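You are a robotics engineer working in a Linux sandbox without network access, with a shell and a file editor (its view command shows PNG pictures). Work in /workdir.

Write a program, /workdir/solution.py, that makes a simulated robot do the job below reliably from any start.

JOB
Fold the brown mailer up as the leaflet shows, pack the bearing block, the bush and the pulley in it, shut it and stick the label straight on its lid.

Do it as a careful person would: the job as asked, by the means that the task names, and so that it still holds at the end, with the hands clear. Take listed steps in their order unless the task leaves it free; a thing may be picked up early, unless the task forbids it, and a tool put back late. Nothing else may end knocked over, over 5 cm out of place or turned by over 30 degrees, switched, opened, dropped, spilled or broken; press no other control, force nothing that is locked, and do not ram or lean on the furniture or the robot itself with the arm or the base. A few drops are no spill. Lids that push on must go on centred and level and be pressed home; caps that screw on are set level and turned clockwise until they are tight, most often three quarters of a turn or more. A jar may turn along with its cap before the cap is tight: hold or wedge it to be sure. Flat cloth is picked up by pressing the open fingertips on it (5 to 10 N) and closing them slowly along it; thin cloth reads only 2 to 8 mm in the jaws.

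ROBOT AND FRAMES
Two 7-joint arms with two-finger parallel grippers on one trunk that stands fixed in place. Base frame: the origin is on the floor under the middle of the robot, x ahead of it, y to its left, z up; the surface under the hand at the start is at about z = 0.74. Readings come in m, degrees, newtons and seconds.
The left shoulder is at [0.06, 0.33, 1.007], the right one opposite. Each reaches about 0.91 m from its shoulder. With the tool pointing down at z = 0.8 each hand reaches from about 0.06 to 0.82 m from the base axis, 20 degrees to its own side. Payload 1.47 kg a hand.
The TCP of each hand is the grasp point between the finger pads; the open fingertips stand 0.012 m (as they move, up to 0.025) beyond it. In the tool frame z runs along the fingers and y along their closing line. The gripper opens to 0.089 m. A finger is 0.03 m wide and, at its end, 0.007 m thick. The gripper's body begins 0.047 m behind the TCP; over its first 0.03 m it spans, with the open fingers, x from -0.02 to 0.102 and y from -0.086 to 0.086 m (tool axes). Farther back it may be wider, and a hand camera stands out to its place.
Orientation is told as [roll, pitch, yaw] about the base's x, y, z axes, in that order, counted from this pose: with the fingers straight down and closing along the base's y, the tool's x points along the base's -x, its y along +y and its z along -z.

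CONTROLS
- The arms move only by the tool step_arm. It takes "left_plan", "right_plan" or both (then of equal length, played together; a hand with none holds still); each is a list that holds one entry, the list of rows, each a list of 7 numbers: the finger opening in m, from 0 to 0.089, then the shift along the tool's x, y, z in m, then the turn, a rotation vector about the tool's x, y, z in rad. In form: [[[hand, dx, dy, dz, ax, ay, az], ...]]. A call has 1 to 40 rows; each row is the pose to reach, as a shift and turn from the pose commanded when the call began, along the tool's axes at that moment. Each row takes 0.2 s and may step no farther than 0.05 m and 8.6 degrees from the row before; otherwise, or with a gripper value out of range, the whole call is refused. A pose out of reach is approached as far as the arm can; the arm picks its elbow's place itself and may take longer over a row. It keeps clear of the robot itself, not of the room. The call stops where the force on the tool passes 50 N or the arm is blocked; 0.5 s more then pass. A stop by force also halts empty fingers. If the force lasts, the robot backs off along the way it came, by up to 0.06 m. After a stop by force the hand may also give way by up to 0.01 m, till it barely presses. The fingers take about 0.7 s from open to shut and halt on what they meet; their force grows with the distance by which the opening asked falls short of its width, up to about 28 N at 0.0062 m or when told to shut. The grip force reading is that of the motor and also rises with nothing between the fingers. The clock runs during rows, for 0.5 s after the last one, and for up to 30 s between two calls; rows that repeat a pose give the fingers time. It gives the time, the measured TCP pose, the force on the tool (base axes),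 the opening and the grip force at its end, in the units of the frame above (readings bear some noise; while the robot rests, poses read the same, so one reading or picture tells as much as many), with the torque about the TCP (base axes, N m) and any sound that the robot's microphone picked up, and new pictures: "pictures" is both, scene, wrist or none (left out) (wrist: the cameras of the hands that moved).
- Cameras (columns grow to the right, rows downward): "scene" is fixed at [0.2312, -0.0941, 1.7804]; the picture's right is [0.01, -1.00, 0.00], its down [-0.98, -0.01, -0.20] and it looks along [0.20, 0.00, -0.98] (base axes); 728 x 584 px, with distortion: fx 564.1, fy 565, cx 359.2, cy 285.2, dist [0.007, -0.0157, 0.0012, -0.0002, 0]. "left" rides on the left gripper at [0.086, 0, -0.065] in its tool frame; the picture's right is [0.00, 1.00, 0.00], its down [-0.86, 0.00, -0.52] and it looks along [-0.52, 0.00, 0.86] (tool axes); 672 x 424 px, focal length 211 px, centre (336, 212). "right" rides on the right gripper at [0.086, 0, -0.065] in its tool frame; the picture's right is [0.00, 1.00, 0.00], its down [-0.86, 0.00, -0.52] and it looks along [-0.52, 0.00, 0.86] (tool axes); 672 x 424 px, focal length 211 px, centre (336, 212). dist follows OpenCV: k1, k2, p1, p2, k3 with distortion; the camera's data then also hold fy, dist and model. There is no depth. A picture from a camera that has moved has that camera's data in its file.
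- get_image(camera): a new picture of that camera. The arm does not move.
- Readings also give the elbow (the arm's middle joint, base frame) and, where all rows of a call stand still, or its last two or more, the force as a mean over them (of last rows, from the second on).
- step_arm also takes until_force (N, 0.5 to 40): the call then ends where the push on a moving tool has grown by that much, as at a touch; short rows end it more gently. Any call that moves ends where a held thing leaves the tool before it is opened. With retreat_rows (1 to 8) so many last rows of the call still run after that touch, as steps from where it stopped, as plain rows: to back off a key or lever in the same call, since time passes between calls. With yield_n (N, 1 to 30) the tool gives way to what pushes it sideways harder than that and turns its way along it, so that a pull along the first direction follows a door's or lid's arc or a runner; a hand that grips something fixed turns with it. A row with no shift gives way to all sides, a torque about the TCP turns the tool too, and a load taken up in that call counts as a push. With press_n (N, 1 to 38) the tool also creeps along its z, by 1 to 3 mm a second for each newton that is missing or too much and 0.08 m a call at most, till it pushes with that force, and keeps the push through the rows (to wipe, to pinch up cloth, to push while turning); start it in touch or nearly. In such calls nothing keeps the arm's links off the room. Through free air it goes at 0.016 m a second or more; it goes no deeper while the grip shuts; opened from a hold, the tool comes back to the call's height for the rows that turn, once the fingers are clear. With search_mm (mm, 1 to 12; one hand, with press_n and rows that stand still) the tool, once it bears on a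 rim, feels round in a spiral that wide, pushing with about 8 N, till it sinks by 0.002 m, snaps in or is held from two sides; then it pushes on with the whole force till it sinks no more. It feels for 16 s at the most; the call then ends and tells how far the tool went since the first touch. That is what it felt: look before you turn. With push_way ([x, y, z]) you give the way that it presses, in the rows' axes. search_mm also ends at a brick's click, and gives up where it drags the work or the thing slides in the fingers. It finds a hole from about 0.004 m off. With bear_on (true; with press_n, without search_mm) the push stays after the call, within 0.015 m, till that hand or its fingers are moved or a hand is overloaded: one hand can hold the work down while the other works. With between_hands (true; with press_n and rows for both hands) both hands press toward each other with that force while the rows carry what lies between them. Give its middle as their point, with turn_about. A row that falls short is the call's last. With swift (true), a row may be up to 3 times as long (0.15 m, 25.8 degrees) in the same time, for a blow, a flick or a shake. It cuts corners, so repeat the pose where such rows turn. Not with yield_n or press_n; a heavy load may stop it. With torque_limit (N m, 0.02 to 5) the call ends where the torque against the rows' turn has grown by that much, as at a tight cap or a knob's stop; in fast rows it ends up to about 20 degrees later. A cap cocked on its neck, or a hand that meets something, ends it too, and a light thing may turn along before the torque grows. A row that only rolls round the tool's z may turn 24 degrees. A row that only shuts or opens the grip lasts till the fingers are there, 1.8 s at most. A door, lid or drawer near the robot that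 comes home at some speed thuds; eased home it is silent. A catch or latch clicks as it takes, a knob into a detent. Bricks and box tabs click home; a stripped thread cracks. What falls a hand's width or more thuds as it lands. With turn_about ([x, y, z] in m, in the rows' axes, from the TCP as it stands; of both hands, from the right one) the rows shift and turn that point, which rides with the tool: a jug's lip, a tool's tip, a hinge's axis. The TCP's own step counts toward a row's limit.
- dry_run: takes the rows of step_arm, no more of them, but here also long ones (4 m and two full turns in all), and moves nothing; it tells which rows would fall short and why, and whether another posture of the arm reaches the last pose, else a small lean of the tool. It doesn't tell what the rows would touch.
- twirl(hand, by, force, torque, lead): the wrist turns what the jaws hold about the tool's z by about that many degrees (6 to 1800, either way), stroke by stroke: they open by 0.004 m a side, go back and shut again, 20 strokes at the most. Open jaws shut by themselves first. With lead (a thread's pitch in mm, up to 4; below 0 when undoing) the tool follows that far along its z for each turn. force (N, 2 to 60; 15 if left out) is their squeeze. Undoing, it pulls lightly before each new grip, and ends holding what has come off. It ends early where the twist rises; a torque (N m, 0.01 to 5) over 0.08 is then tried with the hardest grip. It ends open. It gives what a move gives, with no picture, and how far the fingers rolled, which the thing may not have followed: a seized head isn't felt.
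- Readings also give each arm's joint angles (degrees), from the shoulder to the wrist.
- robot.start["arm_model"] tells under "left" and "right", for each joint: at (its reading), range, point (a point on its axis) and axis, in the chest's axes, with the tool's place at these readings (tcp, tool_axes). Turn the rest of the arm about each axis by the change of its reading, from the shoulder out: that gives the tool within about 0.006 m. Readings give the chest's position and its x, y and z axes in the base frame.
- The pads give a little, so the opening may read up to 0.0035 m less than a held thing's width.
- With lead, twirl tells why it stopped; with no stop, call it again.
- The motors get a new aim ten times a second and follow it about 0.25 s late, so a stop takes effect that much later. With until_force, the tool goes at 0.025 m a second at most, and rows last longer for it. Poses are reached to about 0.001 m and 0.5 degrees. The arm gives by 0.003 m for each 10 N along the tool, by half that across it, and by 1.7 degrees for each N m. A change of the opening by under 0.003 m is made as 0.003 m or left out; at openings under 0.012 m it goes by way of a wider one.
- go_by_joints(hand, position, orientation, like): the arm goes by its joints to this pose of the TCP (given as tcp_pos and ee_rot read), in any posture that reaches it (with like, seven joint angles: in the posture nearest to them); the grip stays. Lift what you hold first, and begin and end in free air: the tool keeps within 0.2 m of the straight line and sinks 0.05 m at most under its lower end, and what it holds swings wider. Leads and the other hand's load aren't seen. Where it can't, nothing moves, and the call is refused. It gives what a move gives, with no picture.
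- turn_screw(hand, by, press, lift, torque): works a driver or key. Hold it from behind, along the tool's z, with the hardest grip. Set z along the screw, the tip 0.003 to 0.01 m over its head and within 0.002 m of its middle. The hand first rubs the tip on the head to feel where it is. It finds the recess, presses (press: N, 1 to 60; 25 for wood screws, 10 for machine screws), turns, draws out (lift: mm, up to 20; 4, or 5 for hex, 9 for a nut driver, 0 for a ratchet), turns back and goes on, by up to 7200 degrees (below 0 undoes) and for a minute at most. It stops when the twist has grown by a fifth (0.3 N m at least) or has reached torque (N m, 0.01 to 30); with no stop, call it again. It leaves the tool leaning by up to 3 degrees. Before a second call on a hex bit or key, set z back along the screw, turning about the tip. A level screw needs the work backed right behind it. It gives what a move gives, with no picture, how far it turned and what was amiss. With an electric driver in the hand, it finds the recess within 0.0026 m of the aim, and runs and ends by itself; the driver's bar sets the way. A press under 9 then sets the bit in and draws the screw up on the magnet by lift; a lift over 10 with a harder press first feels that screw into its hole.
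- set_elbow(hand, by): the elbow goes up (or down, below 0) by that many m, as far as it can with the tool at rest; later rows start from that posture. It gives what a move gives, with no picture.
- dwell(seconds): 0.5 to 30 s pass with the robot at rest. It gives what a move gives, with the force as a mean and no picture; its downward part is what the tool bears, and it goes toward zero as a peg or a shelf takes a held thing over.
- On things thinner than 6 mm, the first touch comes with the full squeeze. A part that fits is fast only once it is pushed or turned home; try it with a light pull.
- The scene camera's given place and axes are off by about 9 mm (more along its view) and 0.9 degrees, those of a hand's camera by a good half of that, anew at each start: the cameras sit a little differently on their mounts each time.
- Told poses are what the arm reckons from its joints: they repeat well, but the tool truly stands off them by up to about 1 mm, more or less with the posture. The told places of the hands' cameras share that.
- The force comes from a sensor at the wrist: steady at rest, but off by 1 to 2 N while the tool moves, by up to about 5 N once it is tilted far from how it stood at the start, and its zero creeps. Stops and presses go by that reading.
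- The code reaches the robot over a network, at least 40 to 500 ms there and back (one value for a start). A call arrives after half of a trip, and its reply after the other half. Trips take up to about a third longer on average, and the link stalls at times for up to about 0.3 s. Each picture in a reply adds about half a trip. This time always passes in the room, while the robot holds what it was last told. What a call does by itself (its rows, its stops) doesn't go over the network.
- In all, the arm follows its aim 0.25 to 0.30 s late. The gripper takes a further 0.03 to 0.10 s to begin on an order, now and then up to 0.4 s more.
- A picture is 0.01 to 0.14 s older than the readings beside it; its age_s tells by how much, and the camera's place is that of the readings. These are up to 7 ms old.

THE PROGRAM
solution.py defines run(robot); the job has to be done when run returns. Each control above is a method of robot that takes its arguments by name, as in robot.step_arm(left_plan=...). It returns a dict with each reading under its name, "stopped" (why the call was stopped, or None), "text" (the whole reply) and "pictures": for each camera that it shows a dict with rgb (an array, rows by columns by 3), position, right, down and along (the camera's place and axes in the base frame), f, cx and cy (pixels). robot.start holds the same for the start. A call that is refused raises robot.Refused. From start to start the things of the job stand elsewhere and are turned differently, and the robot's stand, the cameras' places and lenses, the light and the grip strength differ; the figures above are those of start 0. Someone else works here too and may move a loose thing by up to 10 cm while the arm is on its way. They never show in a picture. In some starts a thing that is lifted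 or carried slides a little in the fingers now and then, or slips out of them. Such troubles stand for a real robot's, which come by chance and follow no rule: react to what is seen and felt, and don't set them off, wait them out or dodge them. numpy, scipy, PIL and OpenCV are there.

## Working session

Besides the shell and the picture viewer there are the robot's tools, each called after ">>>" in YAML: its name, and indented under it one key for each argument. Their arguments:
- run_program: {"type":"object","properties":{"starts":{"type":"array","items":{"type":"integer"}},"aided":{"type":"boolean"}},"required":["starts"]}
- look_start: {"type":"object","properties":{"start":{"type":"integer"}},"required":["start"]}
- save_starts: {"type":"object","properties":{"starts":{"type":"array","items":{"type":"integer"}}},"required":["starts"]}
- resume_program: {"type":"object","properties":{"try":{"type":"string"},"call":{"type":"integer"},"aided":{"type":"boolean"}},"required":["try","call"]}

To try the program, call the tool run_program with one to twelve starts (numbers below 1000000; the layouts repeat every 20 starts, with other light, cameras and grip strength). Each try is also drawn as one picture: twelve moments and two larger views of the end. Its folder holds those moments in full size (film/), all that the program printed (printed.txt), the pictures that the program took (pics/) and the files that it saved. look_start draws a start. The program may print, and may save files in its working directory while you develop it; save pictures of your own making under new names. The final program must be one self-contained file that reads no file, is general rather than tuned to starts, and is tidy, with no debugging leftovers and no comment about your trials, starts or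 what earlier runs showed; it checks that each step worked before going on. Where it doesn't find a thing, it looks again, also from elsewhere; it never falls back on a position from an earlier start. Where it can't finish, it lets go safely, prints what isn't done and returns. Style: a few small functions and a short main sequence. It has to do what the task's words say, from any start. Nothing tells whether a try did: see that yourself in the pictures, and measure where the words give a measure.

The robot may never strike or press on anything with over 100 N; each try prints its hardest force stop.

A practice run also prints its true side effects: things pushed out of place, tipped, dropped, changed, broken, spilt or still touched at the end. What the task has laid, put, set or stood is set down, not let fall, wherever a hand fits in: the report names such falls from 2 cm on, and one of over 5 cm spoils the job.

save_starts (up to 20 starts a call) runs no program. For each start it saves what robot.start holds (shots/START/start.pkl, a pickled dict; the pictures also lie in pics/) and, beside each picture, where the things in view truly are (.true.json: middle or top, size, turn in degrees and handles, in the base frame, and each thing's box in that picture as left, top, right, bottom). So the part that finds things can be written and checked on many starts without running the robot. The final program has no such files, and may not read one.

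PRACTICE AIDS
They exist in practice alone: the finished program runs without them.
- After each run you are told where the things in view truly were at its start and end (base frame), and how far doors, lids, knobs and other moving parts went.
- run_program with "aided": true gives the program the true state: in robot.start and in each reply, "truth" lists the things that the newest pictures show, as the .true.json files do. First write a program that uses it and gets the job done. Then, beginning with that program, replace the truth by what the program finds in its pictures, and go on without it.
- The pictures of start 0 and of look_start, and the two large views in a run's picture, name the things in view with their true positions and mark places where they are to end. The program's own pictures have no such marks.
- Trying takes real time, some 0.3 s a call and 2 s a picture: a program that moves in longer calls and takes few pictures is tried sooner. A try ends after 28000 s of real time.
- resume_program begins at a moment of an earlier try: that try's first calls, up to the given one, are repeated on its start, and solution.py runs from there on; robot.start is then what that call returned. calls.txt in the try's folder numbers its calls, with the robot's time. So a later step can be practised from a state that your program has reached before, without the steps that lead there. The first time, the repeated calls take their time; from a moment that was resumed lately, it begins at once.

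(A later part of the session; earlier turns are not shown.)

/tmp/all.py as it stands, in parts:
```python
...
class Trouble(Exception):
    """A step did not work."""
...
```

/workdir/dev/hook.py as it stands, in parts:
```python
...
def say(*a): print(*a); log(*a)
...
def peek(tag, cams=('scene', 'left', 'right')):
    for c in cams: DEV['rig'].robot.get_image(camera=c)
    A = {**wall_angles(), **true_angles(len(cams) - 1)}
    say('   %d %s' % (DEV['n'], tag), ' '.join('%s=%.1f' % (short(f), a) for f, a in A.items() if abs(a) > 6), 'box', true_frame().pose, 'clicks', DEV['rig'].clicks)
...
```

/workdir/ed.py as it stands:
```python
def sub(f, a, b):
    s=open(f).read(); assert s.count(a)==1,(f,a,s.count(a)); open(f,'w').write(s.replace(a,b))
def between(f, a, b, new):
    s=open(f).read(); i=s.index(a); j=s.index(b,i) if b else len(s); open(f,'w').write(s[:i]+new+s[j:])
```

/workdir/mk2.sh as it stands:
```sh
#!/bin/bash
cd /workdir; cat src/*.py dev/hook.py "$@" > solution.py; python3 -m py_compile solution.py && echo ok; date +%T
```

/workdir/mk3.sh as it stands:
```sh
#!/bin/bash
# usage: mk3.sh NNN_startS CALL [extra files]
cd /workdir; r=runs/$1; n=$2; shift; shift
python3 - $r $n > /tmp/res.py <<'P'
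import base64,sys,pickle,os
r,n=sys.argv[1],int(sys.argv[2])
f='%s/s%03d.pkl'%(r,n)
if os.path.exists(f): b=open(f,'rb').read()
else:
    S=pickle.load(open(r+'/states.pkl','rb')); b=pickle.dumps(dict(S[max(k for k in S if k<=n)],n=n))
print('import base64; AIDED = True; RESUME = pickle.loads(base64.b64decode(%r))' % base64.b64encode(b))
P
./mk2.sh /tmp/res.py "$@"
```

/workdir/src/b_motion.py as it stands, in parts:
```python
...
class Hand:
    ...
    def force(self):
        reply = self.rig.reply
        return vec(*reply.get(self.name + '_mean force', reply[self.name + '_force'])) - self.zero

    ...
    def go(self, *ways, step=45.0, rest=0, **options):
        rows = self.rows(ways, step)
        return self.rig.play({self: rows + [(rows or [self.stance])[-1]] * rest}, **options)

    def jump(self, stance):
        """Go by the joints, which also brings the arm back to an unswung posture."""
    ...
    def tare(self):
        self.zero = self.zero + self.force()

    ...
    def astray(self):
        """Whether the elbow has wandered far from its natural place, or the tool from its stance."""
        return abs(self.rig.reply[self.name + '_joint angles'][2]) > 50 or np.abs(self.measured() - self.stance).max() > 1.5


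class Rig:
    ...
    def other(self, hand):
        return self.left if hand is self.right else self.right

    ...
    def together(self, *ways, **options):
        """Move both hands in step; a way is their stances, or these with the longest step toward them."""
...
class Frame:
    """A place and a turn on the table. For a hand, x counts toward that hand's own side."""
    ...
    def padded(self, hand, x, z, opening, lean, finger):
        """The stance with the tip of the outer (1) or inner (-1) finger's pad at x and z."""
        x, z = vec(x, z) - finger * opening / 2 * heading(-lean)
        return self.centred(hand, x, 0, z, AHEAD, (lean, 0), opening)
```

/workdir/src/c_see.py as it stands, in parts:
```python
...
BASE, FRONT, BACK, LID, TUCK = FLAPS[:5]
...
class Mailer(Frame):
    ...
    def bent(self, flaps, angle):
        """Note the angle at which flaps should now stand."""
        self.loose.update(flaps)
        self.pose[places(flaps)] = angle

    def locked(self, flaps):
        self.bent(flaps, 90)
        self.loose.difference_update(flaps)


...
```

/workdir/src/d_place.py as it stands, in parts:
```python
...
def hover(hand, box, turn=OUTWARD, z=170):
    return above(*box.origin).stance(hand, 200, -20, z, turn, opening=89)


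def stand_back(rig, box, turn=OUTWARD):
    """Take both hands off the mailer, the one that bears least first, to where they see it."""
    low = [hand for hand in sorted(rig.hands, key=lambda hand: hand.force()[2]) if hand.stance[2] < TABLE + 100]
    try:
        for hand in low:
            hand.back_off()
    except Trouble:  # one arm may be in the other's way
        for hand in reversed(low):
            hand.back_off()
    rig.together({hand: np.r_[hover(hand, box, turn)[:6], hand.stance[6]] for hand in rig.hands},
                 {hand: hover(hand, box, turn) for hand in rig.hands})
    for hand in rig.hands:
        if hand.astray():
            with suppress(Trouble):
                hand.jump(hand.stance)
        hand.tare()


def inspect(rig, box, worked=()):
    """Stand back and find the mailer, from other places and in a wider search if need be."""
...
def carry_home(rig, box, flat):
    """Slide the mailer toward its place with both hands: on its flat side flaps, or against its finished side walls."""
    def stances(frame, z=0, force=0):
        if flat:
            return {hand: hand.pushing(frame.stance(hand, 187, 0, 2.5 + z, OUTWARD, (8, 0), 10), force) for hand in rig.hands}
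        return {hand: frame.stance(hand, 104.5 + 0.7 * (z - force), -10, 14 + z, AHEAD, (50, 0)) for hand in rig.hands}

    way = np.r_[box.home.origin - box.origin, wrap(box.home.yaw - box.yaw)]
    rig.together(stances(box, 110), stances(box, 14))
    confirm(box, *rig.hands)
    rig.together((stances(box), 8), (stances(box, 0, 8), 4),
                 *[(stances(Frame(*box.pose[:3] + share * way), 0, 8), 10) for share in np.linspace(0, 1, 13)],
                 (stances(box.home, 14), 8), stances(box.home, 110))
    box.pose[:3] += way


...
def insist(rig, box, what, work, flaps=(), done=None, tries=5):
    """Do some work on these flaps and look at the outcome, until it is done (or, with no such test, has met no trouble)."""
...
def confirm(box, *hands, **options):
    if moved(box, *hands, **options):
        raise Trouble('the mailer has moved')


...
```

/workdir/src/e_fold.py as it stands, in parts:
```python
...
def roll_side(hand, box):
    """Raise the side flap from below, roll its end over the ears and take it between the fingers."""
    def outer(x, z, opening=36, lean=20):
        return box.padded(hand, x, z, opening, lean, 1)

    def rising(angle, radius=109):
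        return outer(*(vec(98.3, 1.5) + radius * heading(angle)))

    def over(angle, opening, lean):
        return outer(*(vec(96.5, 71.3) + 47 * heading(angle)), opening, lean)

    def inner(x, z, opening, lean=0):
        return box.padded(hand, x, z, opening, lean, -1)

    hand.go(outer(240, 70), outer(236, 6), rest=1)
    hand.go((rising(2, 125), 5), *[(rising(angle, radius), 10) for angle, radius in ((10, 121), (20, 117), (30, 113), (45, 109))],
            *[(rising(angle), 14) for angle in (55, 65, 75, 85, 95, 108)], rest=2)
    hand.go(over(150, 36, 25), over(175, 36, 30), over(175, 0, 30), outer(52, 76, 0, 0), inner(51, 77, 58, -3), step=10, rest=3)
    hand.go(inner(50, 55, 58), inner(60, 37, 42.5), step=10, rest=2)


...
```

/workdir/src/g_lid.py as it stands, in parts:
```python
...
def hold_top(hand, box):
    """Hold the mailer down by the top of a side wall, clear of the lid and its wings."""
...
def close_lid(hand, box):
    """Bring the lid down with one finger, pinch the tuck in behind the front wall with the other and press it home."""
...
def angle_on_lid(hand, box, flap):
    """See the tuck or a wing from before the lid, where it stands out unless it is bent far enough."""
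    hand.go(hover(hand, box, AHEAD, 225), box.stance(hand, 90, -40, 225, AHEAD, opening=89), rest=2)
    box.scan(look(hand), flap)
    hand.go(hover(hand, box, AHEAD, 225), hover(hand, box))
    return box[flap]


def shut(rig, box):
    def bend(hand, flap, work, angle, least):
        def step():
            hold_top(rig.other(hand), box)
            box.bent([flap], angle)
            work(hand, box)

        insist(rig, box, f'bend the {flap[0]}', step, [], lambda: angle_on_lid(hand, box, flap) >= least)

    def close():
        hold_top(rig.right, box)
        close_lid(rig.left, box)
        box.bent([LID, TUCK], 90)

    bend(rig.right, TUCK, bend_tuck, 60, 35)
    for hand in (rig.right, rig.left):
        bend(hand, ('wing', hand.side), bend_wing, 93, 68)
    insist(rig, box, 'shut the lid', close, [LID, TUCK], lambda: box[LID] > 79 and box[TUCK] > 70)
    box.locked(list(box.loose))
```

```bash
cd /workdir && cat src/f_pack.py src/h_label.py; grep -n -E "^(21[0-9]|22[0-6]) " runs/152_start69/log.txt | cut -c1-230
```

```text
# ---------------------------------------------------------------- handling the parts

PARTS = {  # colour, width in the jaws, where along it they grip, their place in the mailer and their lean there
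    'bearing block': ('blue', 38, -9, (50, -6), (-9, -5)),
    'bush': ('brass', 31, 0, (0, 23), (0, -18)),
    'pulley': ('red', 49, 0, (-45, -9), (9, -3)),
}
GRIP_HEIGHT = 4.5


def grip_frame(parts, name):
    """The frame to grip a part in: across the block, and for a round part clear of its neighbours."""
    part = parts[name]
    if name == 'bearing block':
        return part

    def room(frame):
        return min(75, *[np.linalg.norm(frame.point(x, 0)[:2] - other.origin)
                         for x in (-45, 45) for other in parts.values() if other is not part])

    return max((Frame(*part.origin, yaw) for yaw in (90, 60, 120, 30, 150, 0)), key=room)


def pick(hand, parts, name):
    """Find a part where it now lies, grip it and lift it clear of the others."""
    _, width, along, _, lean = PARTS[name]

    def stance(z, opening=width + 30):
        return grip_frame(parts, name).stance(hand, 0, along, z, AHEAD, (0, lean[1]), opening)

    for _ in range(7):
        hand.go(hand.shifted(z=max(0, TABLE + 120 - hand.stance[2])), stance(120, 89), rest=2)
        expected = parts[name]
        parts[name] = find_part(look(hand), name) or scout(hand, name, lambda views: find_part(views, name))
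        if np.linalg.norm(parts[name].origin - expected.origin) > 20:
            continue
        hand.go(stance(60), stance(26), rest=1)
        if hand.go(stance(GRIP_HEIGHT), step=6, until_force=5):
            continue
        hand.go(hand.shifted(opening=width - 9))
        if hand.holds():
            hand.go(hand.shifted(z=30), step=15, rest=1)
        if hand.holds():
            return
        hand.go(hand.shifted(opening=width + 30))
    raise Trouble(f'could not pick up the {name}')


def set_down(hand, stance):
    """Lower what the hand holds until it touches, and let go; stance(z, opening) is the way down."""
    hand.go(stance(GRIP_HEIGHT + 14, hand.stance[6]), step=20, rest=1)
    if not hand.holds():
        raise Trouble('it slipped out')
    hand.go(stance(GRIP_HEIGHT - 2, hand.stance[6]), step=4, until_force=3)
    hand.go(hand.shifted(opening=hand.opening() + 7))
    hand.go(stance(60, hand.stance[6]), stance(100, hand.stance[6]))


def set_on_table(hand, name, spot, height):
    """Carry a part at this height to a spot on the table and set it down."""
    _, _, along, _, lean = PARTS[name]

    def stance(z, opening):
        return spot.stance(hand, 0, along, z, AHEAD, (0, lean[1]), opening)

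    hand.go(hand.shifted(z=max(0, TABLE + height - hand.stance[2])), stance(height, hand.stance[6]), step=30)
    set_down(hand, stance)


def set_aside(hand, parts, name, spot):
    for _ in range(4):
        pick(hand, parts, name)
        try:
            set_on_table(hand, name, spot, 30)
            parts[name] = spot
            return
        except Trouble as trouble:
            print(f'set the {name} aside: {trouble}')
            if hand.holds():
                return set_on_table(hand, name, grip_frame(parts, name), 30)
            parts[name] = Frame(*(parts[name].origin + spot.origin) / 2, 90)
    raise Trouble(f'could not set the {name} aside')


def packed(rig, box, parts, name):
    """Look into the mailer for a part."""
    rig.left.go(box.stance(rig.left, 60, -30, 170, OUTWARD, opening=89), rest=2)
    part = find_part(look(*rig.hands), name, 14)
    parts[name] = part or parts[name]
    return part is not None and (np.abs(box.local(part.origin)) < (85, 50)).all()


def pack_part(rig, box, parts, name):
    hand = rig.left
    _, width, _, (x, y), lean = PARTS[name]

    def stance(z, opening):
        return box.stance(hand, x + lean[0] * z / 114, y - max(z - 75, 0), z + 3, AHEAD, lean, opening)

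    def work():
        hand.go(hover(hand, box, AHEAD, 140))
        pick(hand, parts, name)
        try:
            hand.go(*[box.stance(hand, 175, y - 25, z, AHEAD, (0, lean[1]), width - 9) for z in (35, 85)], step=30)
            for _ in range(3):
                hand.go(stance(80, width - 9), step=30, rest=1)
                if not moved(box, rig.right):
                    break
            set_down(hand, stance)
        finally:
            if hand.holds():
                set_on_table(hand, name, grip_frame(parts, name), 85)

    insist(rig, box, f'pack the {name}', work, [], lambda: packed(rig, box, parts, name), tries=7)


def pack(rig, box, parts):
    for name in PARTS:
        pack_part(rig, box, parts, name)
    for name in PARTS:
        if not packed(rig, box, parts, name):
            pack_part(rig, box, parts, name)


# ---------------------------------------------------------------- the label

LID_TOP = 65.5
LABEL_PLACE = 18.5  # along the mailer
PINCH = (25.0, 27.5)  # where the fingertips take the label: toward the hand's side, and toward its foot
LABEL_LEAN = 55.0


def label_hand(rig, label):
    """The hand whose wrist is most at ease at its end of the label."""
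    def strain(hand):
        return abs(np.linalg.norm(label.point(-hand.side * 246, 28, 247) - np.r_[hand.shoulder, 1007]) - 480)

    return min(rig.hands, key=strain)


def take_label(rig, label, edge):
    """Pinch the label by the corner that stands out over the feeder, and peel it off. Gives the hand that has it."""
    def stance(x, z, opening=0, y=PINCH[1]):
        return label.centred(hand, x, y, z, AHEAD, (LABEL_LEAN, 0), opening)

    rig.right.go(label.stance(rig.right, 0, 10, 190, AHEAD, opening=89), rest=2)
    label.pose = (find_label(look(rig.right), edge) or scout(rig.right, 'label', lambda views: find_label(views, edge))).pose
    hand = label_hand(rig, label)
    if hand is rig.left:
        rig.right.go(Frame(430, label.origin[1], 90).stance(rig.right, 240, 0, 220, OUTWARD, opening=89))
    hand.go(stance(70, 190, 30), stance(70, 115, 30), rest=2)
    if not Label(*label.pose).fits(look(hand), (2, 3)):
        raise Trouble('the label is not where it was seen')
    hand.go(stance(70, 82, 30), (stance(PINCH[0], 75, 30), 12), rest=2)
    hand.go(stance(PINCH[0], 75, 12), stance(PINCH[0], 82, 6), step=3, rest=1)
    hand.go(stance(PINCH[0], 82))
    hand.go((stance(PINCH[0], 90), 3), (stance(PINCH[0], 110, 0, 35), 5), (stance(PINCH[0], 170, 0, 35), 15))
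    return hand


def over_lid(hand, aim, angle, out=0.0, up=0.0, opening=0):
    """The stance that holds the label at an angle, with its far edge on the lid."""
    x, z = vec(-45, LID_TOP) + 68 * heading(angle)
    return aim.centred(hand, x + out, PINCH[1], z + up, AHEAD, (LABEL_LEAN, 0), opening)


def aim_label(hand, box):
    """Carry the label over the lid and see how it sits in the fingers. Gives the frame to lay it by."""
    other = hand.rig.other(hand)
    x, z = vec(-45, LID_TOP + 12) + 68 * heading(55) - PINCH[0] * heading(90 - LABEL_LEAN)
    for viewpoint in (10, -10, 25, 10):
        aim = Frame(*box.point(LABEL_PLACE, 0)[:2], box.yaw)
        hand.go(over_lid(hand, aim, 55, up=50), step=20)
        other.go(box.stance(other, 115 + hand.side * LABEL_PLACE, viewpoint, 185, AHEAD, opening=89))
        hand.go(over_lid(hand, aim, 55, up=12), step=10, rest=2)
        expected = aim.point(-hand.side * x, 0)[:2]
        held = Label(*expected, aim.yaw, z, hand.side * (LABEL_LEAN - 90))
        if not moved(box, other) and held.fits(look(other), (2, 8)):
            along, across = aim.local(expected) - aim.local(held.origin)
            along -= np.clip(along, -5, 5)  # so much may be the label's droop
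            return Frame(*box.point(LABEL_PLACE + along, across)[:2], box.yaw + aim.yaw - held.yaw)
    raise Trouble('the label is not in the fingers')


def lay_label(hand, box):
    """Land the label's far edge on the lid, pin it with the other hand and lay the rest down."""
    other, aim = hand.rig.other(hand), aim_label(hand, box)

    def pin(z):
        return box.stance(other, 33 + hand.side * LABEL_PLACE, 0, z, AHEAD, (10, 0))

    hand.go((over_lid(hand, aim, 55), 10), *[over_lid(hand, aim, angle) for angle in (40, 28, 18)], step=4, rest=1)
    other.go(pin(130), pin(LID_TOP + 12), rest=1)
    other.go(pin(LID_TOP - 6), step=3, until_force=6)
    other.go(other.shifted(z=-2), step=2)
    hand.go(over_lid(hand, aim, 8), step=4, rest=1)
    hand.go(over_lid(hand, aim, 9, opening=10), rest=1)
    hand.go(over_lid(hand, aim, 9, 40, 8, 10), step=4)
    hand.go(box.stance(hand, 150, 0, 140, AHEAD, (LABEL_LEAN, 0), 10))


def laid_label(rig, box):
    """The label as it lies on the lid, or None."""
    views = look(*rig.hands)
    white = PLAN[(plan_of(views, LID_TOP, lambda view: view.bare) > 0.5) & (np.abs(box.local(PLAN)) < (82, 46)).all(-1)]
    if len(white) < 400:
        return None
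    middle, _, angle = cv2.minAreaRect(white.astype('f4'))
    label = Label(*middle, box.yaw + wrap(angle - box.yaw, 90), LID_TOP, 0)
    return label if label.fits(views) else None


def press_label(hand, box):
    """Press the label on all over."""
    def stance(x, y, z):
        return label.stance(hand, x, y, z, AHEAD)

    label = laid_label(hand.rig, box)
    if not label:
        raise Trouble('the label is not seen on the lid')
    hand.go(stance(33, -16, 130), stance(33, -16, LID_TOP + 20), rest=1)
    confirm(box, hand.rig.other(hand))
    for x in (33, 16, 0, -16, -33):
        for y in (-16, 16):
            hand.go(stance(x, y, LID_TOP + 12), rest=1)
            if not hand.go(stance(x, y, LID_TOP - 8), step=3, until_force=6):
                raise Trouble('the lid is not under the fingers')
            hand.go(stance(x, y, LID_TOP + 12))


def stick_label(rig, box, label, edge):
    insist(rig, box, 'lay the label on the lid', lambda: lay_label(take_label(rig, label, edge), box), [], lambda: laid_label(rig, box), tries=4)
    insist(rig, box, 'press the label on', lambda: press_label(rig.left, box))
    label = laid_label(rig, box)
    if not label or abs(wrap(label.yaw - box.yaw)) > 5 or np.linalg.norm(box.local(label.origin) - (LABEL_PLACE, 0)) > 12:
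        raise Trouble('the label does not lie straight in its place')
212:210 t=530 bear<lever r tip [217.    0.8] 2.9 err [ 3.8  0.2 -2.3] F [5.  0.8] 0.6 op 24.4 q3 10 q7 19 
213:211 t=532 bear<lever r tip [216.4   0.8] 2.8 err [ 5.  -0.7 -2. ] F [6.8 0.8] 1.1 op 24.7 q3 10 q7 20 
214:212 t=533 bear<lever r tip [216.1   2. ] 3.0 err [ 5.5 -0.3 -1.3] F [6.8 0.2] 0.8 op 24.7 q3 10 q7 20 
215:213 t=535 bear<lever r tip [215.8   2.1] 2.9 err [ 5.9 -0.7 -0.8] F [7.5 0.6] 2.6 op 24.7 q3 10 q7 20 
216:214 t=537 lever<lift_flap r tip [188.4   2.2] 54.3 err [ 3.3 -1.8  1.7] F [ 5.5 -0.6] 5.4 op 24.7 q3 10 q7 24 
217:215 t=539 lever<lift_flap r tip [209.9   0.3] 64.4 err [-0.   0.3 -0.3] F [-0.1  0.3] 0.2 op 23.7 q3 10 q7 21 
218:216 t=540 lift_flap<close_side r tip [248.5   0.4] 61.7 err [-0.   0.4 -1. ] F [-0.2  0.2] 0.3 op 23.7 q3 9 q7 15 
219:217 t=542 roll_side<close_side r tip [219.4  -0.4] 11.7 err [ 0.3 -0.4 -0.4] F [-0.2  0.4] 0.4 op 35.6 q3 15 q7 -2 
220:218 t=548 roll_side<close_side r tip [48.3  0.4] 109.7 err [ 0.6  0.4 -1.6] F [ 0.4 -0. ] 1.4 op 35.9 q3 14 q7 29 
221:219 t=553 roll_side<close_side r tip [79.9  0.5] 77.8 err [-0.1  0.5 -0.7] F [0.1 0.3] 1.4 op 58.0 q3 2 q7 46 
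222:220 t=555 roll_side<close_side r tip [82.7 -1.5] 59.4 err [ 1.5 -1.5 22.4] F [13.4 14.2] 40.7 op 47.3 q3 3 q7 45 
223:221 t=558 squeeze<flatten_side r tip [89.6 -2.3] 65.7 err [-0.  0.  0.] F [-0.2  0.7] 2.7 op 42.1 q3 8 q7 37 stopped in row 7 (right hand): the force on the tool passed its limit at 50 N (the readings are from after the stop);
224:222 t=560 close_side<fold r tip [90.  -1.9] 42.9 err [ 0.3  0.4 -2.1] F [ 0.6 -0.8] 1.5 op 88.9 q3 8 q7 36 
225:223 t=562 back_off<stand_back r tip [ 89.3 -30.1] 98.2 err [ 1.1 -0.1 -1.8] F [-0.1  0. ] 0.2 op 88.9 q3 8 q7 37 
226:224 t=564 back_off<stand_back l tip [ 97.4 -21.8] 98.9 err [ 0.6  1.3 -1.1] F [ 0.1 -0. ] -0.5 op 17.7 q3 -12 q7 4 
227:225 t=567 stand_back<inspect l tip [186.6 -28.4] 169.2 err [ 0.4 -0.2 -0.8] F [ 0.1 -0. ] 0.1 op 88.4 q3 -23 q7 89 
228:225 t=567 stand_back<inspect r tip [214.8 -11. ] 167.2 err [ 1.4 -0.4 -2.8] F [0.  0.3] 0.3 op 88.9 q3 -11 q7 120 
```

```bash
cd /workdir && cat > dev/x217.py <<'P'
def experiment(rig, box, parts, label, edge):
    peek('before')
    hand = rig.right
    def inner(x, z, opening, lean=0):
        return box.padded(hand, x, z, opening, lean, -1)
    hand.go(inner(50.5, 66, 58), step=10, rest=2)
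    peek('66'); say(hand.force())
    hand.go(inner(50, 55, 58), step=10, rest=2)
    peek('55'); say(hand.force())
    hand.go(inner(55, 46, 50), step=10, rest=2)
    peek('46'); say(hand.force())
P
./mk3.sh 152_start69 219 dev/x217.py; grep -n -E "^(19[5-9]|20[0-9]) " runs/152_start69/log.txt | cut -c1-260
```

```text
ok
00:44:35
196:195 t=495 squeeze<seat_side l tip [94.9 25.5] 25.5 err [-0.1 -0.5  1.5] F [0.  1.1] 3.7 op 9.1 q3 -3 q7 6 
197:196 t=499 squeeze<seat_side l tip [95.1 23.5] 17.4 err [-1.3 -8.4 11. ] F [-1.1  1.6] 24.6 op 9.6 q3 -3 q7 6 heard: click, click
198:197 t=500 squeeze<seat_side l tip [95. 23.] 16.4 err [-1.6 -9.4 11.9] F [-0.9  1.7] 26.1 op 14.3 q3 -3 q7 6 
199:198 t=503 close_side<fold l tip [96.1 31.7] 45.1 err [-0.4 -0.6  0.1] F [0.1 0.9] -0.2 op 88.9 q3 -3 q7 6 
200:199 t=505 back_off<stand_back l tip [96.2 -2.5] 100.6 err [0.1 0.1 0.6] F [0.1 1. ] 0.2 op 88.9 q3 -3 q7 7 
201:200 t=507 back_off<stand_back r tip [55.2 -4.2] 98.6 err [-0.1  0.2 -1.4] F [0.4 0.3] -0.0 op 18.5 q3 18 q7 45 
202:201 t=511 stand_back<inspect l tip [187.7 -29.6] 170.1 err [ 0.1 -0.7  0.1] F [-0.1  0.6] 0.4 op 88.9 q3 -13 q7 88 
203:201 t=511 stand_back<inspect r tip [211.5 -10.1] 169.1 err [-0.5 -0.1 -0.9] F [ 0.3 -0. ] -0.0 op 88.9 q3 2 q7 124 
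204:203 t=511 LOOK inspect<close_side [0.83, 0.89]  at [470.  161.   92.9] tilt 0 err [ 0.7 -0.2 -0. ] fw=89/90 bw=87/89 feR=82/84 feL=89/90 beR=85/-99 beL=89/90 owL=89/90 rL=91/88 iwL=90/92
206:204 t=518 hold_wall<close_side l tip [95.9 25.3] 22.9 err [ 0.6 -0.7 -0.1] F [-0.  -0.1] -0.1 op 9.6 q3 -12 q7 3 
207:205 t=520 hold_wall<close_side l tip [95.7 24.4] 19.5 err [-0.5 -5.6  9.4] F [-0.1  1.4] 21.6 op 9.6 q3 -12 q7 3 
208:206 t=520 LOOK confirm<hold_wall [0.9]  at [470.  162.   92.9] tilt 0 err [ 0.7 -1.2 -0.3] fw=89/88 bw=87/88 feR=81/-99 beR=85/-99
209:207 t=525 lift_flap<close_side r tip [239.7   0.3] 119.2 err [-0.3  0.3 -0.8] F [-0.3  0.2] -0.1 op 23.7 q3 8 q7 30 
210:208 t=527 lever<lift_flap r tip [225.7  -0.2] 11.4 err [ 0.2 -0.2 -1.3] F [-0.  -0.1] -0.2 op 23.7 q3 10 q7 18 
211:209 t=529 lever<lift_flap r tip [219.   -0.7] 2.9 err [ 0.5 -0.7  0.2] F [1.3 2. ] 4.6 op 23.7 q3 10 q7 18 
```

>>> resume_program:
  try: "152_start69"
  call: 219
  aided: true

```text
start 69: the program ran to its end; ended at 565 s after 15 calls; force stops 0; side effects: ship box right side is still touched; ship box right roll is still touched; ship box right inner is still touched; ship box left inner is still touched; picture: runs/154_start69/film.png
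truly, at the start (base frame, m): brown mailer middle [0.481, -0.018, 0.741], turned 7.0 degrees; bearing block middle [0.335, 0.265, 0.748], turned -49.0 degrees; brown mailer inside top [0.48, -0.014, 0.743], turned 7.0 degrees; bush middle [0.349, 0.419, 0.748], turned -90.0 degrees; pulley middle [0.576, 0.288, 0.748], turned -41.0 degrees; label middle [0.31, -0.226, 0.815], turned -118.0 degrees; brown mailer front wall middle [0.491, -0.102, 0.741], turned to 0.0 degrees (shut 90.0, open 0.0); brown mailer left front ear middle [0.373, -0.115, 0.741], turned to -0.0 degrees (shut 90.0, open 0.0); brown mailer left outer wall middle [0.352, -0.033, 0.741], turned to -0.0 degrees (shut 90.0, open 0.0); label feeder middle [0.354, -0.25, 0.777], turned -118.0 degrees; brown mailer left wall top middle [0.317, -0.037, 0.741], turned to 0.0 degrees (shut 90.0, open 0.0); brown mailer tuck flap middle [0.451, 0.23, 0.741], turned to -0.0 degrees (shut 90.0, open 0.0); brown mailer right front ear middle [0.609, -0.087, 0.741], turned to -0.0 degrees (shut 90.0, open 0.0); brown mailer back wall middle [0.47, 0.067, 0.741], turned to -0.0 degrees (shut 90.0, open 0.0); brown mailer left back ear middle [0.353, 0.052, 0.741], turned to 0.0 degrees (shut 90.0, open 0.0); brown mailer right outer wall middle [0.61, -0.002, 0.741], turned to -0.0 degrees (shut 90.0, open 0.0)
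truly, at the end (base frame, m): brown mailer middle [0.47, 0.163, 0.741], turned 93.0 degrees; bearing block middle [0.303, 0.51, 0.748], turned 0.0 degrees; brown mailer inside top [0.466, 0.162, 0.743], turned 93.0 degrees; bush middle [0.408, 0.51, 0.748], turned -60.0 degrees; pulley middle [0.582, 0.509, 0.748], turned -43.0 degrees; label middle [0.31, -0.226, 0.815], turned -118.0 degrees; brown mailer right inner wall middle [0.465, 0.254, 0.774], turned to 92.5 degrees (shut 90.0, open 0.0); brown mailer right outer wall middle [0.465, 0.261, 0.773], turned to 90.0 degrees (shut 90.0, open 0.0); brown mailer right back ear middle [0.434, 0.256, 0.772], turned to 89.6 degrees (shut 90.0, open 0.0); brown mailer right wall top middle [0.465, 0.257, 0.805], turned to 87.9 degrees (shut 90.0, open 0.0); brown mailer right front ear middle [0.496, 0.259, 0.772], turned to 89.6 degrees (shut 90.0, open 0.0); brown mailer left inner wall middle [0.477, 0.045, 0.798], turned to 108.9 degrees (shut 90.0, open 0.0); brown mailer left front ear middle [0.507, 0.07, 0.772], turned to 89.8 degrees (shut 90.0, open 0.0); brown mailer left back ear middle [0.445, 0.066, 0.772], turned to 89.7 degrees (shut 90.0, open 0.0); brown mailer left outer wall middle [0.477, 0.041, 0.763], turned to 42.8 degrees (shut 90.0, open 0.0); brown mailer left wall top middle [0.478, 0.016, 0.787], turned to 13.5 degrees (shut 90.0, open 0.0)
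truly, parts that move: brown mailer front wall turns from 90 (shut) to 0 (open) degrees: 0 at the start, 0 to 140.6 on the way, 88.1 at the end; brown mailer left front ear turns from 90 (shut) to 0 (open) degrees: -0 at the start, -8.7 to 164.7 on the way, 89.8 at the end; brown mailer left outer wall turns from 90 (shut) to 0 (open) degrees: -0 at the start, -0.1 to 42.9 on the way, 42.8 at the end; brown mailer left wall top turns from 90 (shut) to 0 (open) degrees: 0 at the start, -0.6 to 13.5 on the way, 13.5 at the end; brown mailer tuck flap turns from 90 (shut) to 0 (open) degrees: -0 at the start, -0 to -0 on the way, -0 at the end; brown mailer right front ear turns from 90 (shut) to 0 (open) degrees: -0 at the start, -8.7 to 163.2 on the way, 89.6 at the end; brown mailer back wall turns from 90 (shut) to 0 (open) degrees: -0 at the start, -0 to 142.8 on the way, 88.1 at the end; brown mailer left back ear turns from 90 (shut) to 0 (open) degrees: 0 at the start, -13.9 to 164.8 on the way, 89.7 at the end
   222 before fw=89.6 bw=88.9 feR=87.0 feL=89.6 beR=86.9 beL=89.6 owL=90.0 rR=12.5 rL=87.9 iwR=84.7 iwL=92.6 box [470.  163.   92.9] clicks 0
   226 66 fw=89.5 bw=89.0 feR=87.0 feL=89.5 beR=86.9 beL=89.5 owR=42.9 owL=90.0 rL=87.9 iwR=103.0 iwL=92.6 box [470.  162.   92.9] clicks 0
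[-0.3 -0.4  1.7]
   230 55 fw=89.5 bw=89.0 feR=86.9 feL=89.5 beR=86.7 beL=89.5 owR=42.5 owL=90.0 rL=87.9 iwR=108.9 iwL=92.5 box [470.  162.   92.9] clicks 0
[-3.8 -3.6 12. ]
   234 46 fw=88.4 bw=90.0 feR=89.6 feL=89.6 beR=89.5 beL=89.6 owR=42.8 owL=90.0 rR=13.5 rL=87.9 iwR=108.9 iwL=92.5 box [470.  163.   93.4] clicks 0
[-9.4 -9.2 25.8]
steps  end@234
label [-378.7  183. ] yaw -31 [0.815, 0.816]
```

```bash
cd /workdir && ls runs/154_start69/pics | head -30; cat mont.py
```

```text
262_scene.json
262_scene.png
263_left.json
263_left.png
264_right.json
264_right.png
266_scene.json
266_scene.png
267_left.json
267_left.png
268_right.json
268_right.png
270_scene.json
270_scene.png
271_left.json
271_left.png
272_right.json
272_right.png
274_scene.json
274_scene.png
275_left.json
275_left.png
276_right.json
276_right.png
import sys,glob
from PIL import Image
# usage: mont.py cols scale files...
cols=int(sys.argv[1]); sc=float(sys.argv[2]); ims=[]
for f in sys.argv[3:]:
    box=None
    if ':' in f: f,b=f.split(':'); box=tuple(map(int,b.split(',')))
    for ff in sorted(glob.glob(f)):
        im=Image.open(ff).convert('RGB')
        if box: im=im.crop(box)
        ims.append(im.resize((int(im.width*sc),int(im.height*sc)),Image.LANCZOS))
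w=max(i.width for i in ims); h=max(i.height for i in ims)
W=Image.new('RGB',(w*cols,h*((len(ims)+cols-1)//cols)))
for i,im in enumerate(ims): W.paste(im,((i%cols)*w,(i//cols)*h))
W.save('/workdir/pics/a.png'); print(W.size,len(ims))
```

```bash
cd /workdir && P=runs/154_start69/pics; python3 mont.py 2 1.2 $P/263_left.png:100,0,572,320 $P/264_right.png:100,60,572,380 $P/271_left.png:100,0,572,320 $P/272_right.png:100,60,572,380
```

```text
(1132, 768) 4
```

View /workdir/pics/a.png

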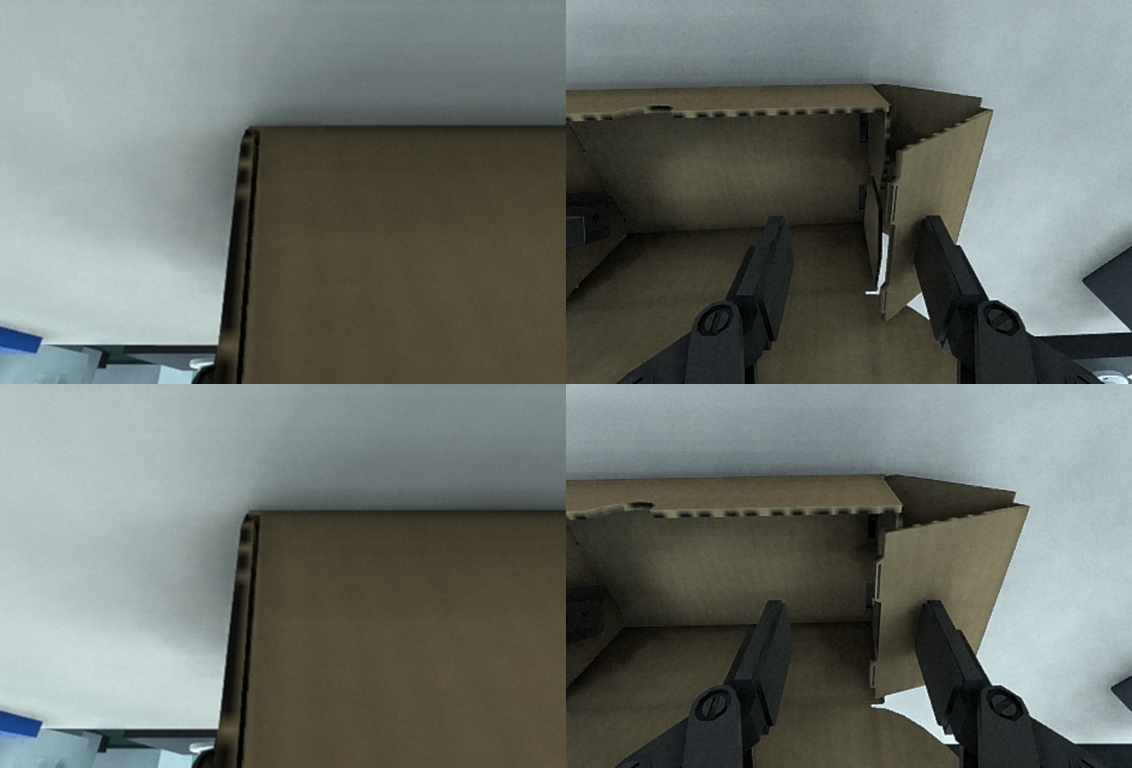

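```bash
cd /workdir && for f in runs/1[345]*/log.txt; do awk -v f=$f '/roll_side<close_side/{l=$0} /squeeze<flatten_side/{if(l!=""){print substr(f,6,11), l; l=""}}' $f; done | sed -e 's/t=[0-9]* roll_side<close_side//' -e 's/q3.*//' | tail -60
```

```text
131_start57 174  l tip [81.7  0.6] 37.1 err [0.4 0.6 0.1] F [-0.3  0.6] 2.0 op 42.9 
131_start57 206  r tip [80.7  0.4] 37.5 err [-0.6  0.4  0.5] F [-0.3 -0.2] 1.9 op 42.9 
135_start51 200  l tip [81.8  0. ] 37.3 err [0.5 0.  0.3] F [0.2 0.2] 1.4 op 42.4 
135_start51 233  r tip [81.3  0.3] 37.6 err [0.1 0.3 0.6] F [0.1 0.4] 1.4 op 42.8 
135_start58 179  l tip [81.6  0.5] 37.2 err [0.4 0.5 0.2] F [-0.6  0.3] 4.6 op 43.3 
135_start58 211  r tip [82.   0.5] 37.5 err [0.7 0.5 0.5] F [0.  0.2] 1.7 op 40.7 
135_start77 187  l tip [81.5  0.6] 37.2 err [0.3 0.6 0.2] F [-0.1 -0.1] 1.6 op 42.4 
135_start77 219  r tip [81.5 -0.5] 36.8 err [ 0.2 -0.5 -0.2] F [0.1 0.7] 1.6 op 43.2 
141_start77 219  r tip [81.7 -0.5] 35.8 err [ 0.5 -0.5 -1.2] F [0.1 0.1] 1.7 op 43.2 
152_start21 168  l tip [81.2  0.4] 37.6 err [-0.   0.4  0.6] F [-0.2  0.2] 1.3 op 42.4 
152_start21 199  r tip [81.4 -0.4] 36.2 err [ 0.1 -0.4 -0.8] F [-0.7 -0.8] 2.0 op 42.8 
152_start35 171  l tip [81.7 -0.5] 37.8 err [ 0.5 -0.5  0.8] F [0.  0.7] 1.9 op 42.0 
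152_start35 203  r tip [83.6 -0.9] 58.1 err [ 2.4 -0.9 21.1] F [13.5 15.3] 40.2 op 47.6 
152_start39 176  l tip [81.4  0.6] 37.3 err [0.1 0.6 0.3] F [-0.1  0. ] 2.0 op 42.8 
152_start39 207  r tip [81.   0.2] 37.6 err [-0.3  0.2  0.6] F [-0.5  0.4] 1.7 op 42.4 
152_start64 183  l tip [81.3  0.7] 37.7 err [0.1 0.7 0.7] F [-0.2  0.4] 1.6 op 42.3 
152_start64 215  r tip [81.2  0.6] 37.9 err [-0.1  0.6  0.9] F [-0.4 -0.1] 1.2 op 42.7 
152_start65 174  l tip [81.5  0.7] 37.9 err [0.2 0.7 0.9] F [-0.1  0.7] 1.8 op 42.9 
152_start65 208  r tip [81.2  0.8] 37.5 err [-0.   0.8  0.5] F [0.2 0.4] 1.3 op 40.7 
152_start69 189  l tip [81.1  0.5] 37.9 err [-0.1  0.5  0.9] F [-0.1 -0.1] 1.8 op 42.4 
152_start69 220  r tip [82.7 -1.5] 59.4 err [ 1.5 -1.5 22.4] F [13.4 14.2] 40.7 op 47.3 
```

```bash
cd /workdir && grep -n -E "LOOK|=====|shut the|bend the" runs/152_start69/log.txt | tail -32 | cut -c1-220; cat runs/152_start69/printed.txt | tail -12 | cut -c1-200; grep -c go_by_joints runs/14[3-9]*/calls.txt runs/15*/calls.txt
```

```text
298:297 t=710 LOOK pack_part<pack [0.72]  at [471.  165.   92.9] tilt 0 err [ 1.1 -0.8 -0.3] rR=90/85 rL=90/87 iwR=90/94
305:304 t=722 LOOK inspect<pack_part [0.81, 0.75]  at [471.  165.   92.9] tilt 0 err [ 1.  -0.5 -0.3] rR=90/85 rL=90/87 iwR=90/94
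316:319 t=739 LOOK confirm<carry_home [0.4, 0.2] BAD at [471.  165.   92.9] tilt 0 err [11.3 -0.4  0.6] rR=90/85 rL=90/87 iwR=90/94
322:324 t=748 LOOK inspect<knock [0.81, 0.76]  at [471.  165.   92.9] tilt 0 err [ 0.9 -0.4 -0.3] rR=90/85 rL=90/87 iwR=90/94
325:===== bend the tuck 324
328:327 t=756 LOOK confirm<hold_top [0.73]  at [471.  165.   92.9] tilt 0 err [ 1.1 -0.4 -0.3] rL=90/87
335:334 t=784 LOOK inspect<bend [0.83, 0.82]  at [471.  165.   92.9] tilt 0 err [ 1.2 -0.3 -0.2] t=60/62 rR=90/85 rL=90/87
338:===== bend the wing 337
341:340 t=800 LOOK confirm<hold_top [0.78]  at [471.  165.   92.9] tilt 0 err [ 1.3 -0.1 -0.1] t=64/-99 rL=90/87
348:347 t=825 LOOK inspect<bend [0.83, 0.77]  at [471.  166.   92.9] tilt 0 err [ 0.8  0.7 -0.3] t=64/61 rR=90/85 rL=90/87 wR=94/92
351:===== bend the wing 350
354:353 t=842 LOOK confirm<hold_top [0.78]  at [470.  166.   92.9] tilt 0 err [ 0.5 -0.4 -0.3] t=64/-99 rR=90/85 iwR=90/95 wR=92/92
361:361 t=870 LOOK inspect<bend [0.8, 0.65]  at [459.  187.   95.8] tilt 0 err [ 0.6  0.4 -0.1] t=64/58 rR=90/85 rL=90/87 wR=94/92 wL=92/66
364:===== shut the lid 364
367:367 t=887 LOOK confirm<hold_top [0.75]  at [459.  187.   95.8] tilt 0 err [0.6 0.4 0.2] t=64/-99 rR=90/85 rL=90/87 iwR=90/95 wR=93/92 wL=67/66
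376:377 t=909 LOOK inspect<shut [1.07, 0.81]  at [509.  246.   84.9] tilt 0 err [ 1.2 -0.7  0. ] l=4/7 t=90/93 rL=90/94 iwL=90/86 wR=93/92 wL=-4/67
379:380 t=916 LOOK confirm<carry_home [0.37, 0.4]  at [509.  246.   84.9] tilt 0 err [ 1.7 -0.7  0.2] t=93/-99 rR=90/85 rL=90/94 iwR=90/94 iwL=90/86 wR=74/-99 wL=-4/-99
384:384 t=928 LOOK inspect<bring_home [0.72, 0.72]  at [469. 163.  90.] tilt 0 err [ 1.4 -0.1 -0.1] t=97/93 rR=90/85 rL=90/94 iwL=90/86 wR=109/92 wL=134/67
387:387 t=936 LOOK confirm<hold_top [0.66]  at [469. 163.  90.] tilt 0 err [ 1.3  0.1 -0.4] l=4/8 t=97/93 rR=90/86 iwR=90/94 wR=109/92 wL=133/67
396:397 t=959 LOOK inspect<shut [0.92, 0.73]  at [519.  224.   80.8] tilt 0 err [ 0.5  0.9 -0.5] t=100/99 rL=90/94 iwL=90/86 wR=184/92 wL=133/67
399:400 t=966 LOOK confirm<carry_home [0.29, 0.46]  at [519.  224.   80.8] tilt 0 err [-1.4  0.  -0.4] t=99/-99 rR=90/85 rL=90/94 iwR=90/94 iwL=90/86 wR=183/-99 wL=115/-99
404:404 t=978 LOOK inspect<bring_home [0.85, 0.78]  at [469. 162.  90.] tilt 0 err [ 0.5  0.7 -0.3] t=108/-99 rR=90/85 rL=90/94 iwL=90/86 wR=184/92 wL=192/67
407:407 t=987 LOOK confirm<hold_top [0.83]  at [469. 161.  90.] tilt 0 err [1.2 0.5 0. ] t=108/99 rR=90/85 iwR=90/94 wR=184/92 wL=192/67
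416:418 t=1012 LOOK inspect<shut [0.92, 0.74]  at [516.  223.   78.5] tilt 0 err [ 1.1  0.6 -0.3] t=102/101 rL=90/94 iwL=90/86 wR=184/91 wL=190/67
419:421 t=1019 LOOK confirm<carry_home [0.2, 0.34]  at [516.  223.   78.5] tilt 0 err [-0.6 -0.3 -0. ] t=101/-99 rR=90/85 rL=90/94 iwR=90/94 iwL=90/86 wR=184/-99 wL=190/-99
424:425 t=1030 LOOK inspect<bring_home [0.84, 0.76]  at [468. 161.  90.] tilt 0 err [ 1.1  0.7 -0.2] t=111/-99 rR=90/85 rL=90/94 iwL=90/86 wR=184/91 wL=199/67
427:428 t=1039 LOOK confirm<hold_top [0.8]  at [468. 161.  90.] tilt 0 err [0.8 0.8 0.2] t=111/101 rR=90/85 iwR=90/94 wR=184/91 wL=198/67
436:438 t=1061 LOOK inspect<shut [0.8, 0.6]  at [515.  230.   77.9] tilt 0 err [ 1.5 -0.2 -0.1] l=12/7 t=104/101 rL=90/94 iwL=90/86 wR=184/91 wL=194/67
439:441 t=1068 LOOK confirm<carry_home [0.27, 0.3]  at [515.  230.   77.9] tilt 0 err [-1.6 -0.4  0. ] t=101/-99 rR=90/85 rL=90/94 iwR=90/95 iwL=90/86 wR=184/-99 wL=194/-99
444:445 t=1079 LOOK inspect<bring_home [0.81, 0.64]  at [468. 160.  90.] tilt 0 err [ 1.   0.1 -0.1] t=123/-99 rR=90/85 rL=90/93 iwL=90/86 wR=184/91 wL=202/67
447:448 t=1088 LOOK confirm<hold_top [0.82]  at [468. 160.  90.] tilt 0 err [ 0.7  0.4 -0.3] l=12/7 t=123/101 rR=90/85 iwR=90/95 wR=184/91 wL=202/67
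456:459 t=1114 LOOK inspect<shut [0.95, 0.81]  at [517. 224.  79.] tilt 0 err [ 0.2  0.  -0.6] t=102/102 rL=90/94 iwL=90/86 wR=185/91 wL=191/67
319 t=739 LOOK confirm<carry_home [0.4, 0.2] BAD at [471.  165.   92.9] tilt 0 err [11.3 -0.4  0.6] rR=90/85 rL=90/87 iwR=90/94
the mailer has moved
knock [471.  165.   92.9] -> [471.  165.   92.9] wanted [509.  178.2  60. ]
   back [471.  165.   92.9] wanted [469.  163.2  90. ]
shut the lid: the arm was stopped: stopped in row 10 (left hand): the force on the tool passed its limit at 55 N (the readings are from after the stop); the commanded pose is now the measured one
shut the lid: the arm was stopped: stopped in row 10 (left hand): the force on the tool passed its limit at 56 N (the readings are from after the stop); the commanded pose is now the measured one
shut the lid: the arm was stopped: stopped in row 10 (left hand): the force on the tool passed its limit at 58 N (the readings are from after the stop); the commanded pose is now the measured one
shut the lid: the arm was stopped: stopped in row 10 (left hand): the force on the tool passed its limit at 56 N (the readings are from after the stop); the commanded pose is now the measured one
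shut the lid: the arm was stopped: stopped in row 10 (left hand): the force on the tool passed its limit at 60 N (the readings are from after the stop); the commanded pose is now the measured one
Gave up: could not shut the lid. Not done: shut the lid, stick the label on.
steps intplac@42 thecrea@58 bacwall@90 frowall@118 earin@131 earin@146 sidwall@161 sidwall@203 beabloc@246 thebush@267 thepull@287 thetuck@324 thewing@337 thewing@350 thelid@364 end@463
label [-481.2  117.6] yaw -17 [0.815, 0.816]
runs/143_start61/calls.txt:2
runs/143_start62/calls.txt:3
runs/143_start64/calls.txt:9
runs/143_start68/calls.txt:2
runs/143_start69/calls.txt:5
runs/143_start70/calls.txt:4
runs/143_start78/calls.txt:5
runs/144_start69/calls.txt:0
runs/145_start69/calls.txt:0
runs/146_start64/calls.txt:5
runs/147_start64/calls.txt:5
runs/148_start69/calls.txt:0
runs/149_start69/calls.txt:0
runs/150_start69/calls.txt:0
runs/151_start21/calls.txt:2
runs/151_start35/calls.txt:1
runs/151_start39/calls.txt:1
runs/151_start65/calls.txt:1
runs/151_start69/calls.txt:1
runs/152_start21/calls.txt:8
runs/152_start35/calls.txt:4
runs/152_start39/calls.txt:3
runs/152_start64/calls.txt:3
runs/152_start65/calls.txt:4
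runs/152_start69/calls.txt:6
runs/153_start69/calls.txt:4
runs/154_start69/calls.txt:1
```

```bash
cd /workdir && cp -r src old/src11 && python3 - <<'P'
from ed import *
sub('src/d_place.py', """    rig.together(stances(box, 110), stances(box, 14))
    confirm(box, *rig.hands)
    rig.together((stances(box), 8), (stances(box, 0, 8), 4),
""", """    rig.together(stances(box, 110), stances(box, 14), (stances(box), 8), (stances(box, 0, 8), 4),
""")
sub('src/d_place.py', """        if hand.astray():
            with suppress(Trouble):
                hand.jump(hand.stance)
        hand.tare()
""", """        if hand.astray():
            with suppress(Trouble):  # the hand swings about on the way, so this is done high over the lid
                hand.go(hover(hand, box, turn, 310))
                hand.jump(hand.stance)
            hand.go(hover(hand, box, turn), rest=1)
        hand.tare()
""")
sub('src/e_fold.py', """    hand.go(inner(50, 55, 58), inner(60, 37, 42.5), step=10, rest=2)
""", """    if hand.go(inner(50, 55, 58), inner(60, 37, 42.5), step=10, rest=2, until_force=12):
        raise Trouble('the side flap slid out from under the fingers')
""")
between('src/g_lid.py', 'def shut(rig, box):', None, '''def bend_on_lid(hand, box, flap, bend, angle, least):
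    """Bend the tuck or a wing, unless it still stands at the least angle that will do."""
    def work():
        hold_top(hand.rig.other(hand), box)
        box.bent([flap], angle)
        bend(hand, box)

    def done():
        return flap in box.loose and angle_on_lid(hand, box, flap) >= least

    if not done():
        insist(hand.rig, box, f'bend the {flap[0]}', work, [], done, tries=4)


def shut(rig, box):
    def work():
        if box[LID] < 20:
            bend_on_lid(rig.right, box, TUCK, bend_tuck, 60, 35)
            for hand in (rig.right, rig.left):
                bend_on_lid(hand, box, ('wing', hand.side), bend_wing, 93, 78)
        hold_top(rig.right, box)
        close_lid(rig.left, box)
        box.bent([LID, TUCK], 90)

    insist(rig, box, 'shut the lid', work, [LID, TUCK], lambda: box[LID] > 79 and box[TUCK] > 70)
    box.locked(list(box.loose))
''')
P
cat > dev/x218.py <<'P'
def experiment(rig, box, parts, label, edge):
    global RESUME
    RESUME = None
    box.home = Frame(470, 163, 90)
    inspect(rig, box)
    peek('after stand_back')
    shut(rig, box)
    peek('shut')
P
sed -n 355,364p runs/152_start69/calls.txt | cut -c1-150; ./mk3.sh 152_start69 358 dev/x218.py
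```

```text
355 856.1 s step_arm
356 858.9 s step_arm
357 860.7 s step_arm
358 866.6 s step_arm
359 870.0 s go_by_joints
360 870.4 s get_image
361 870.9 s get_image
362 875.7 s step_arm
363 876.1 s get_image
364 879.8 s step_arm
ok
00:57:17
```

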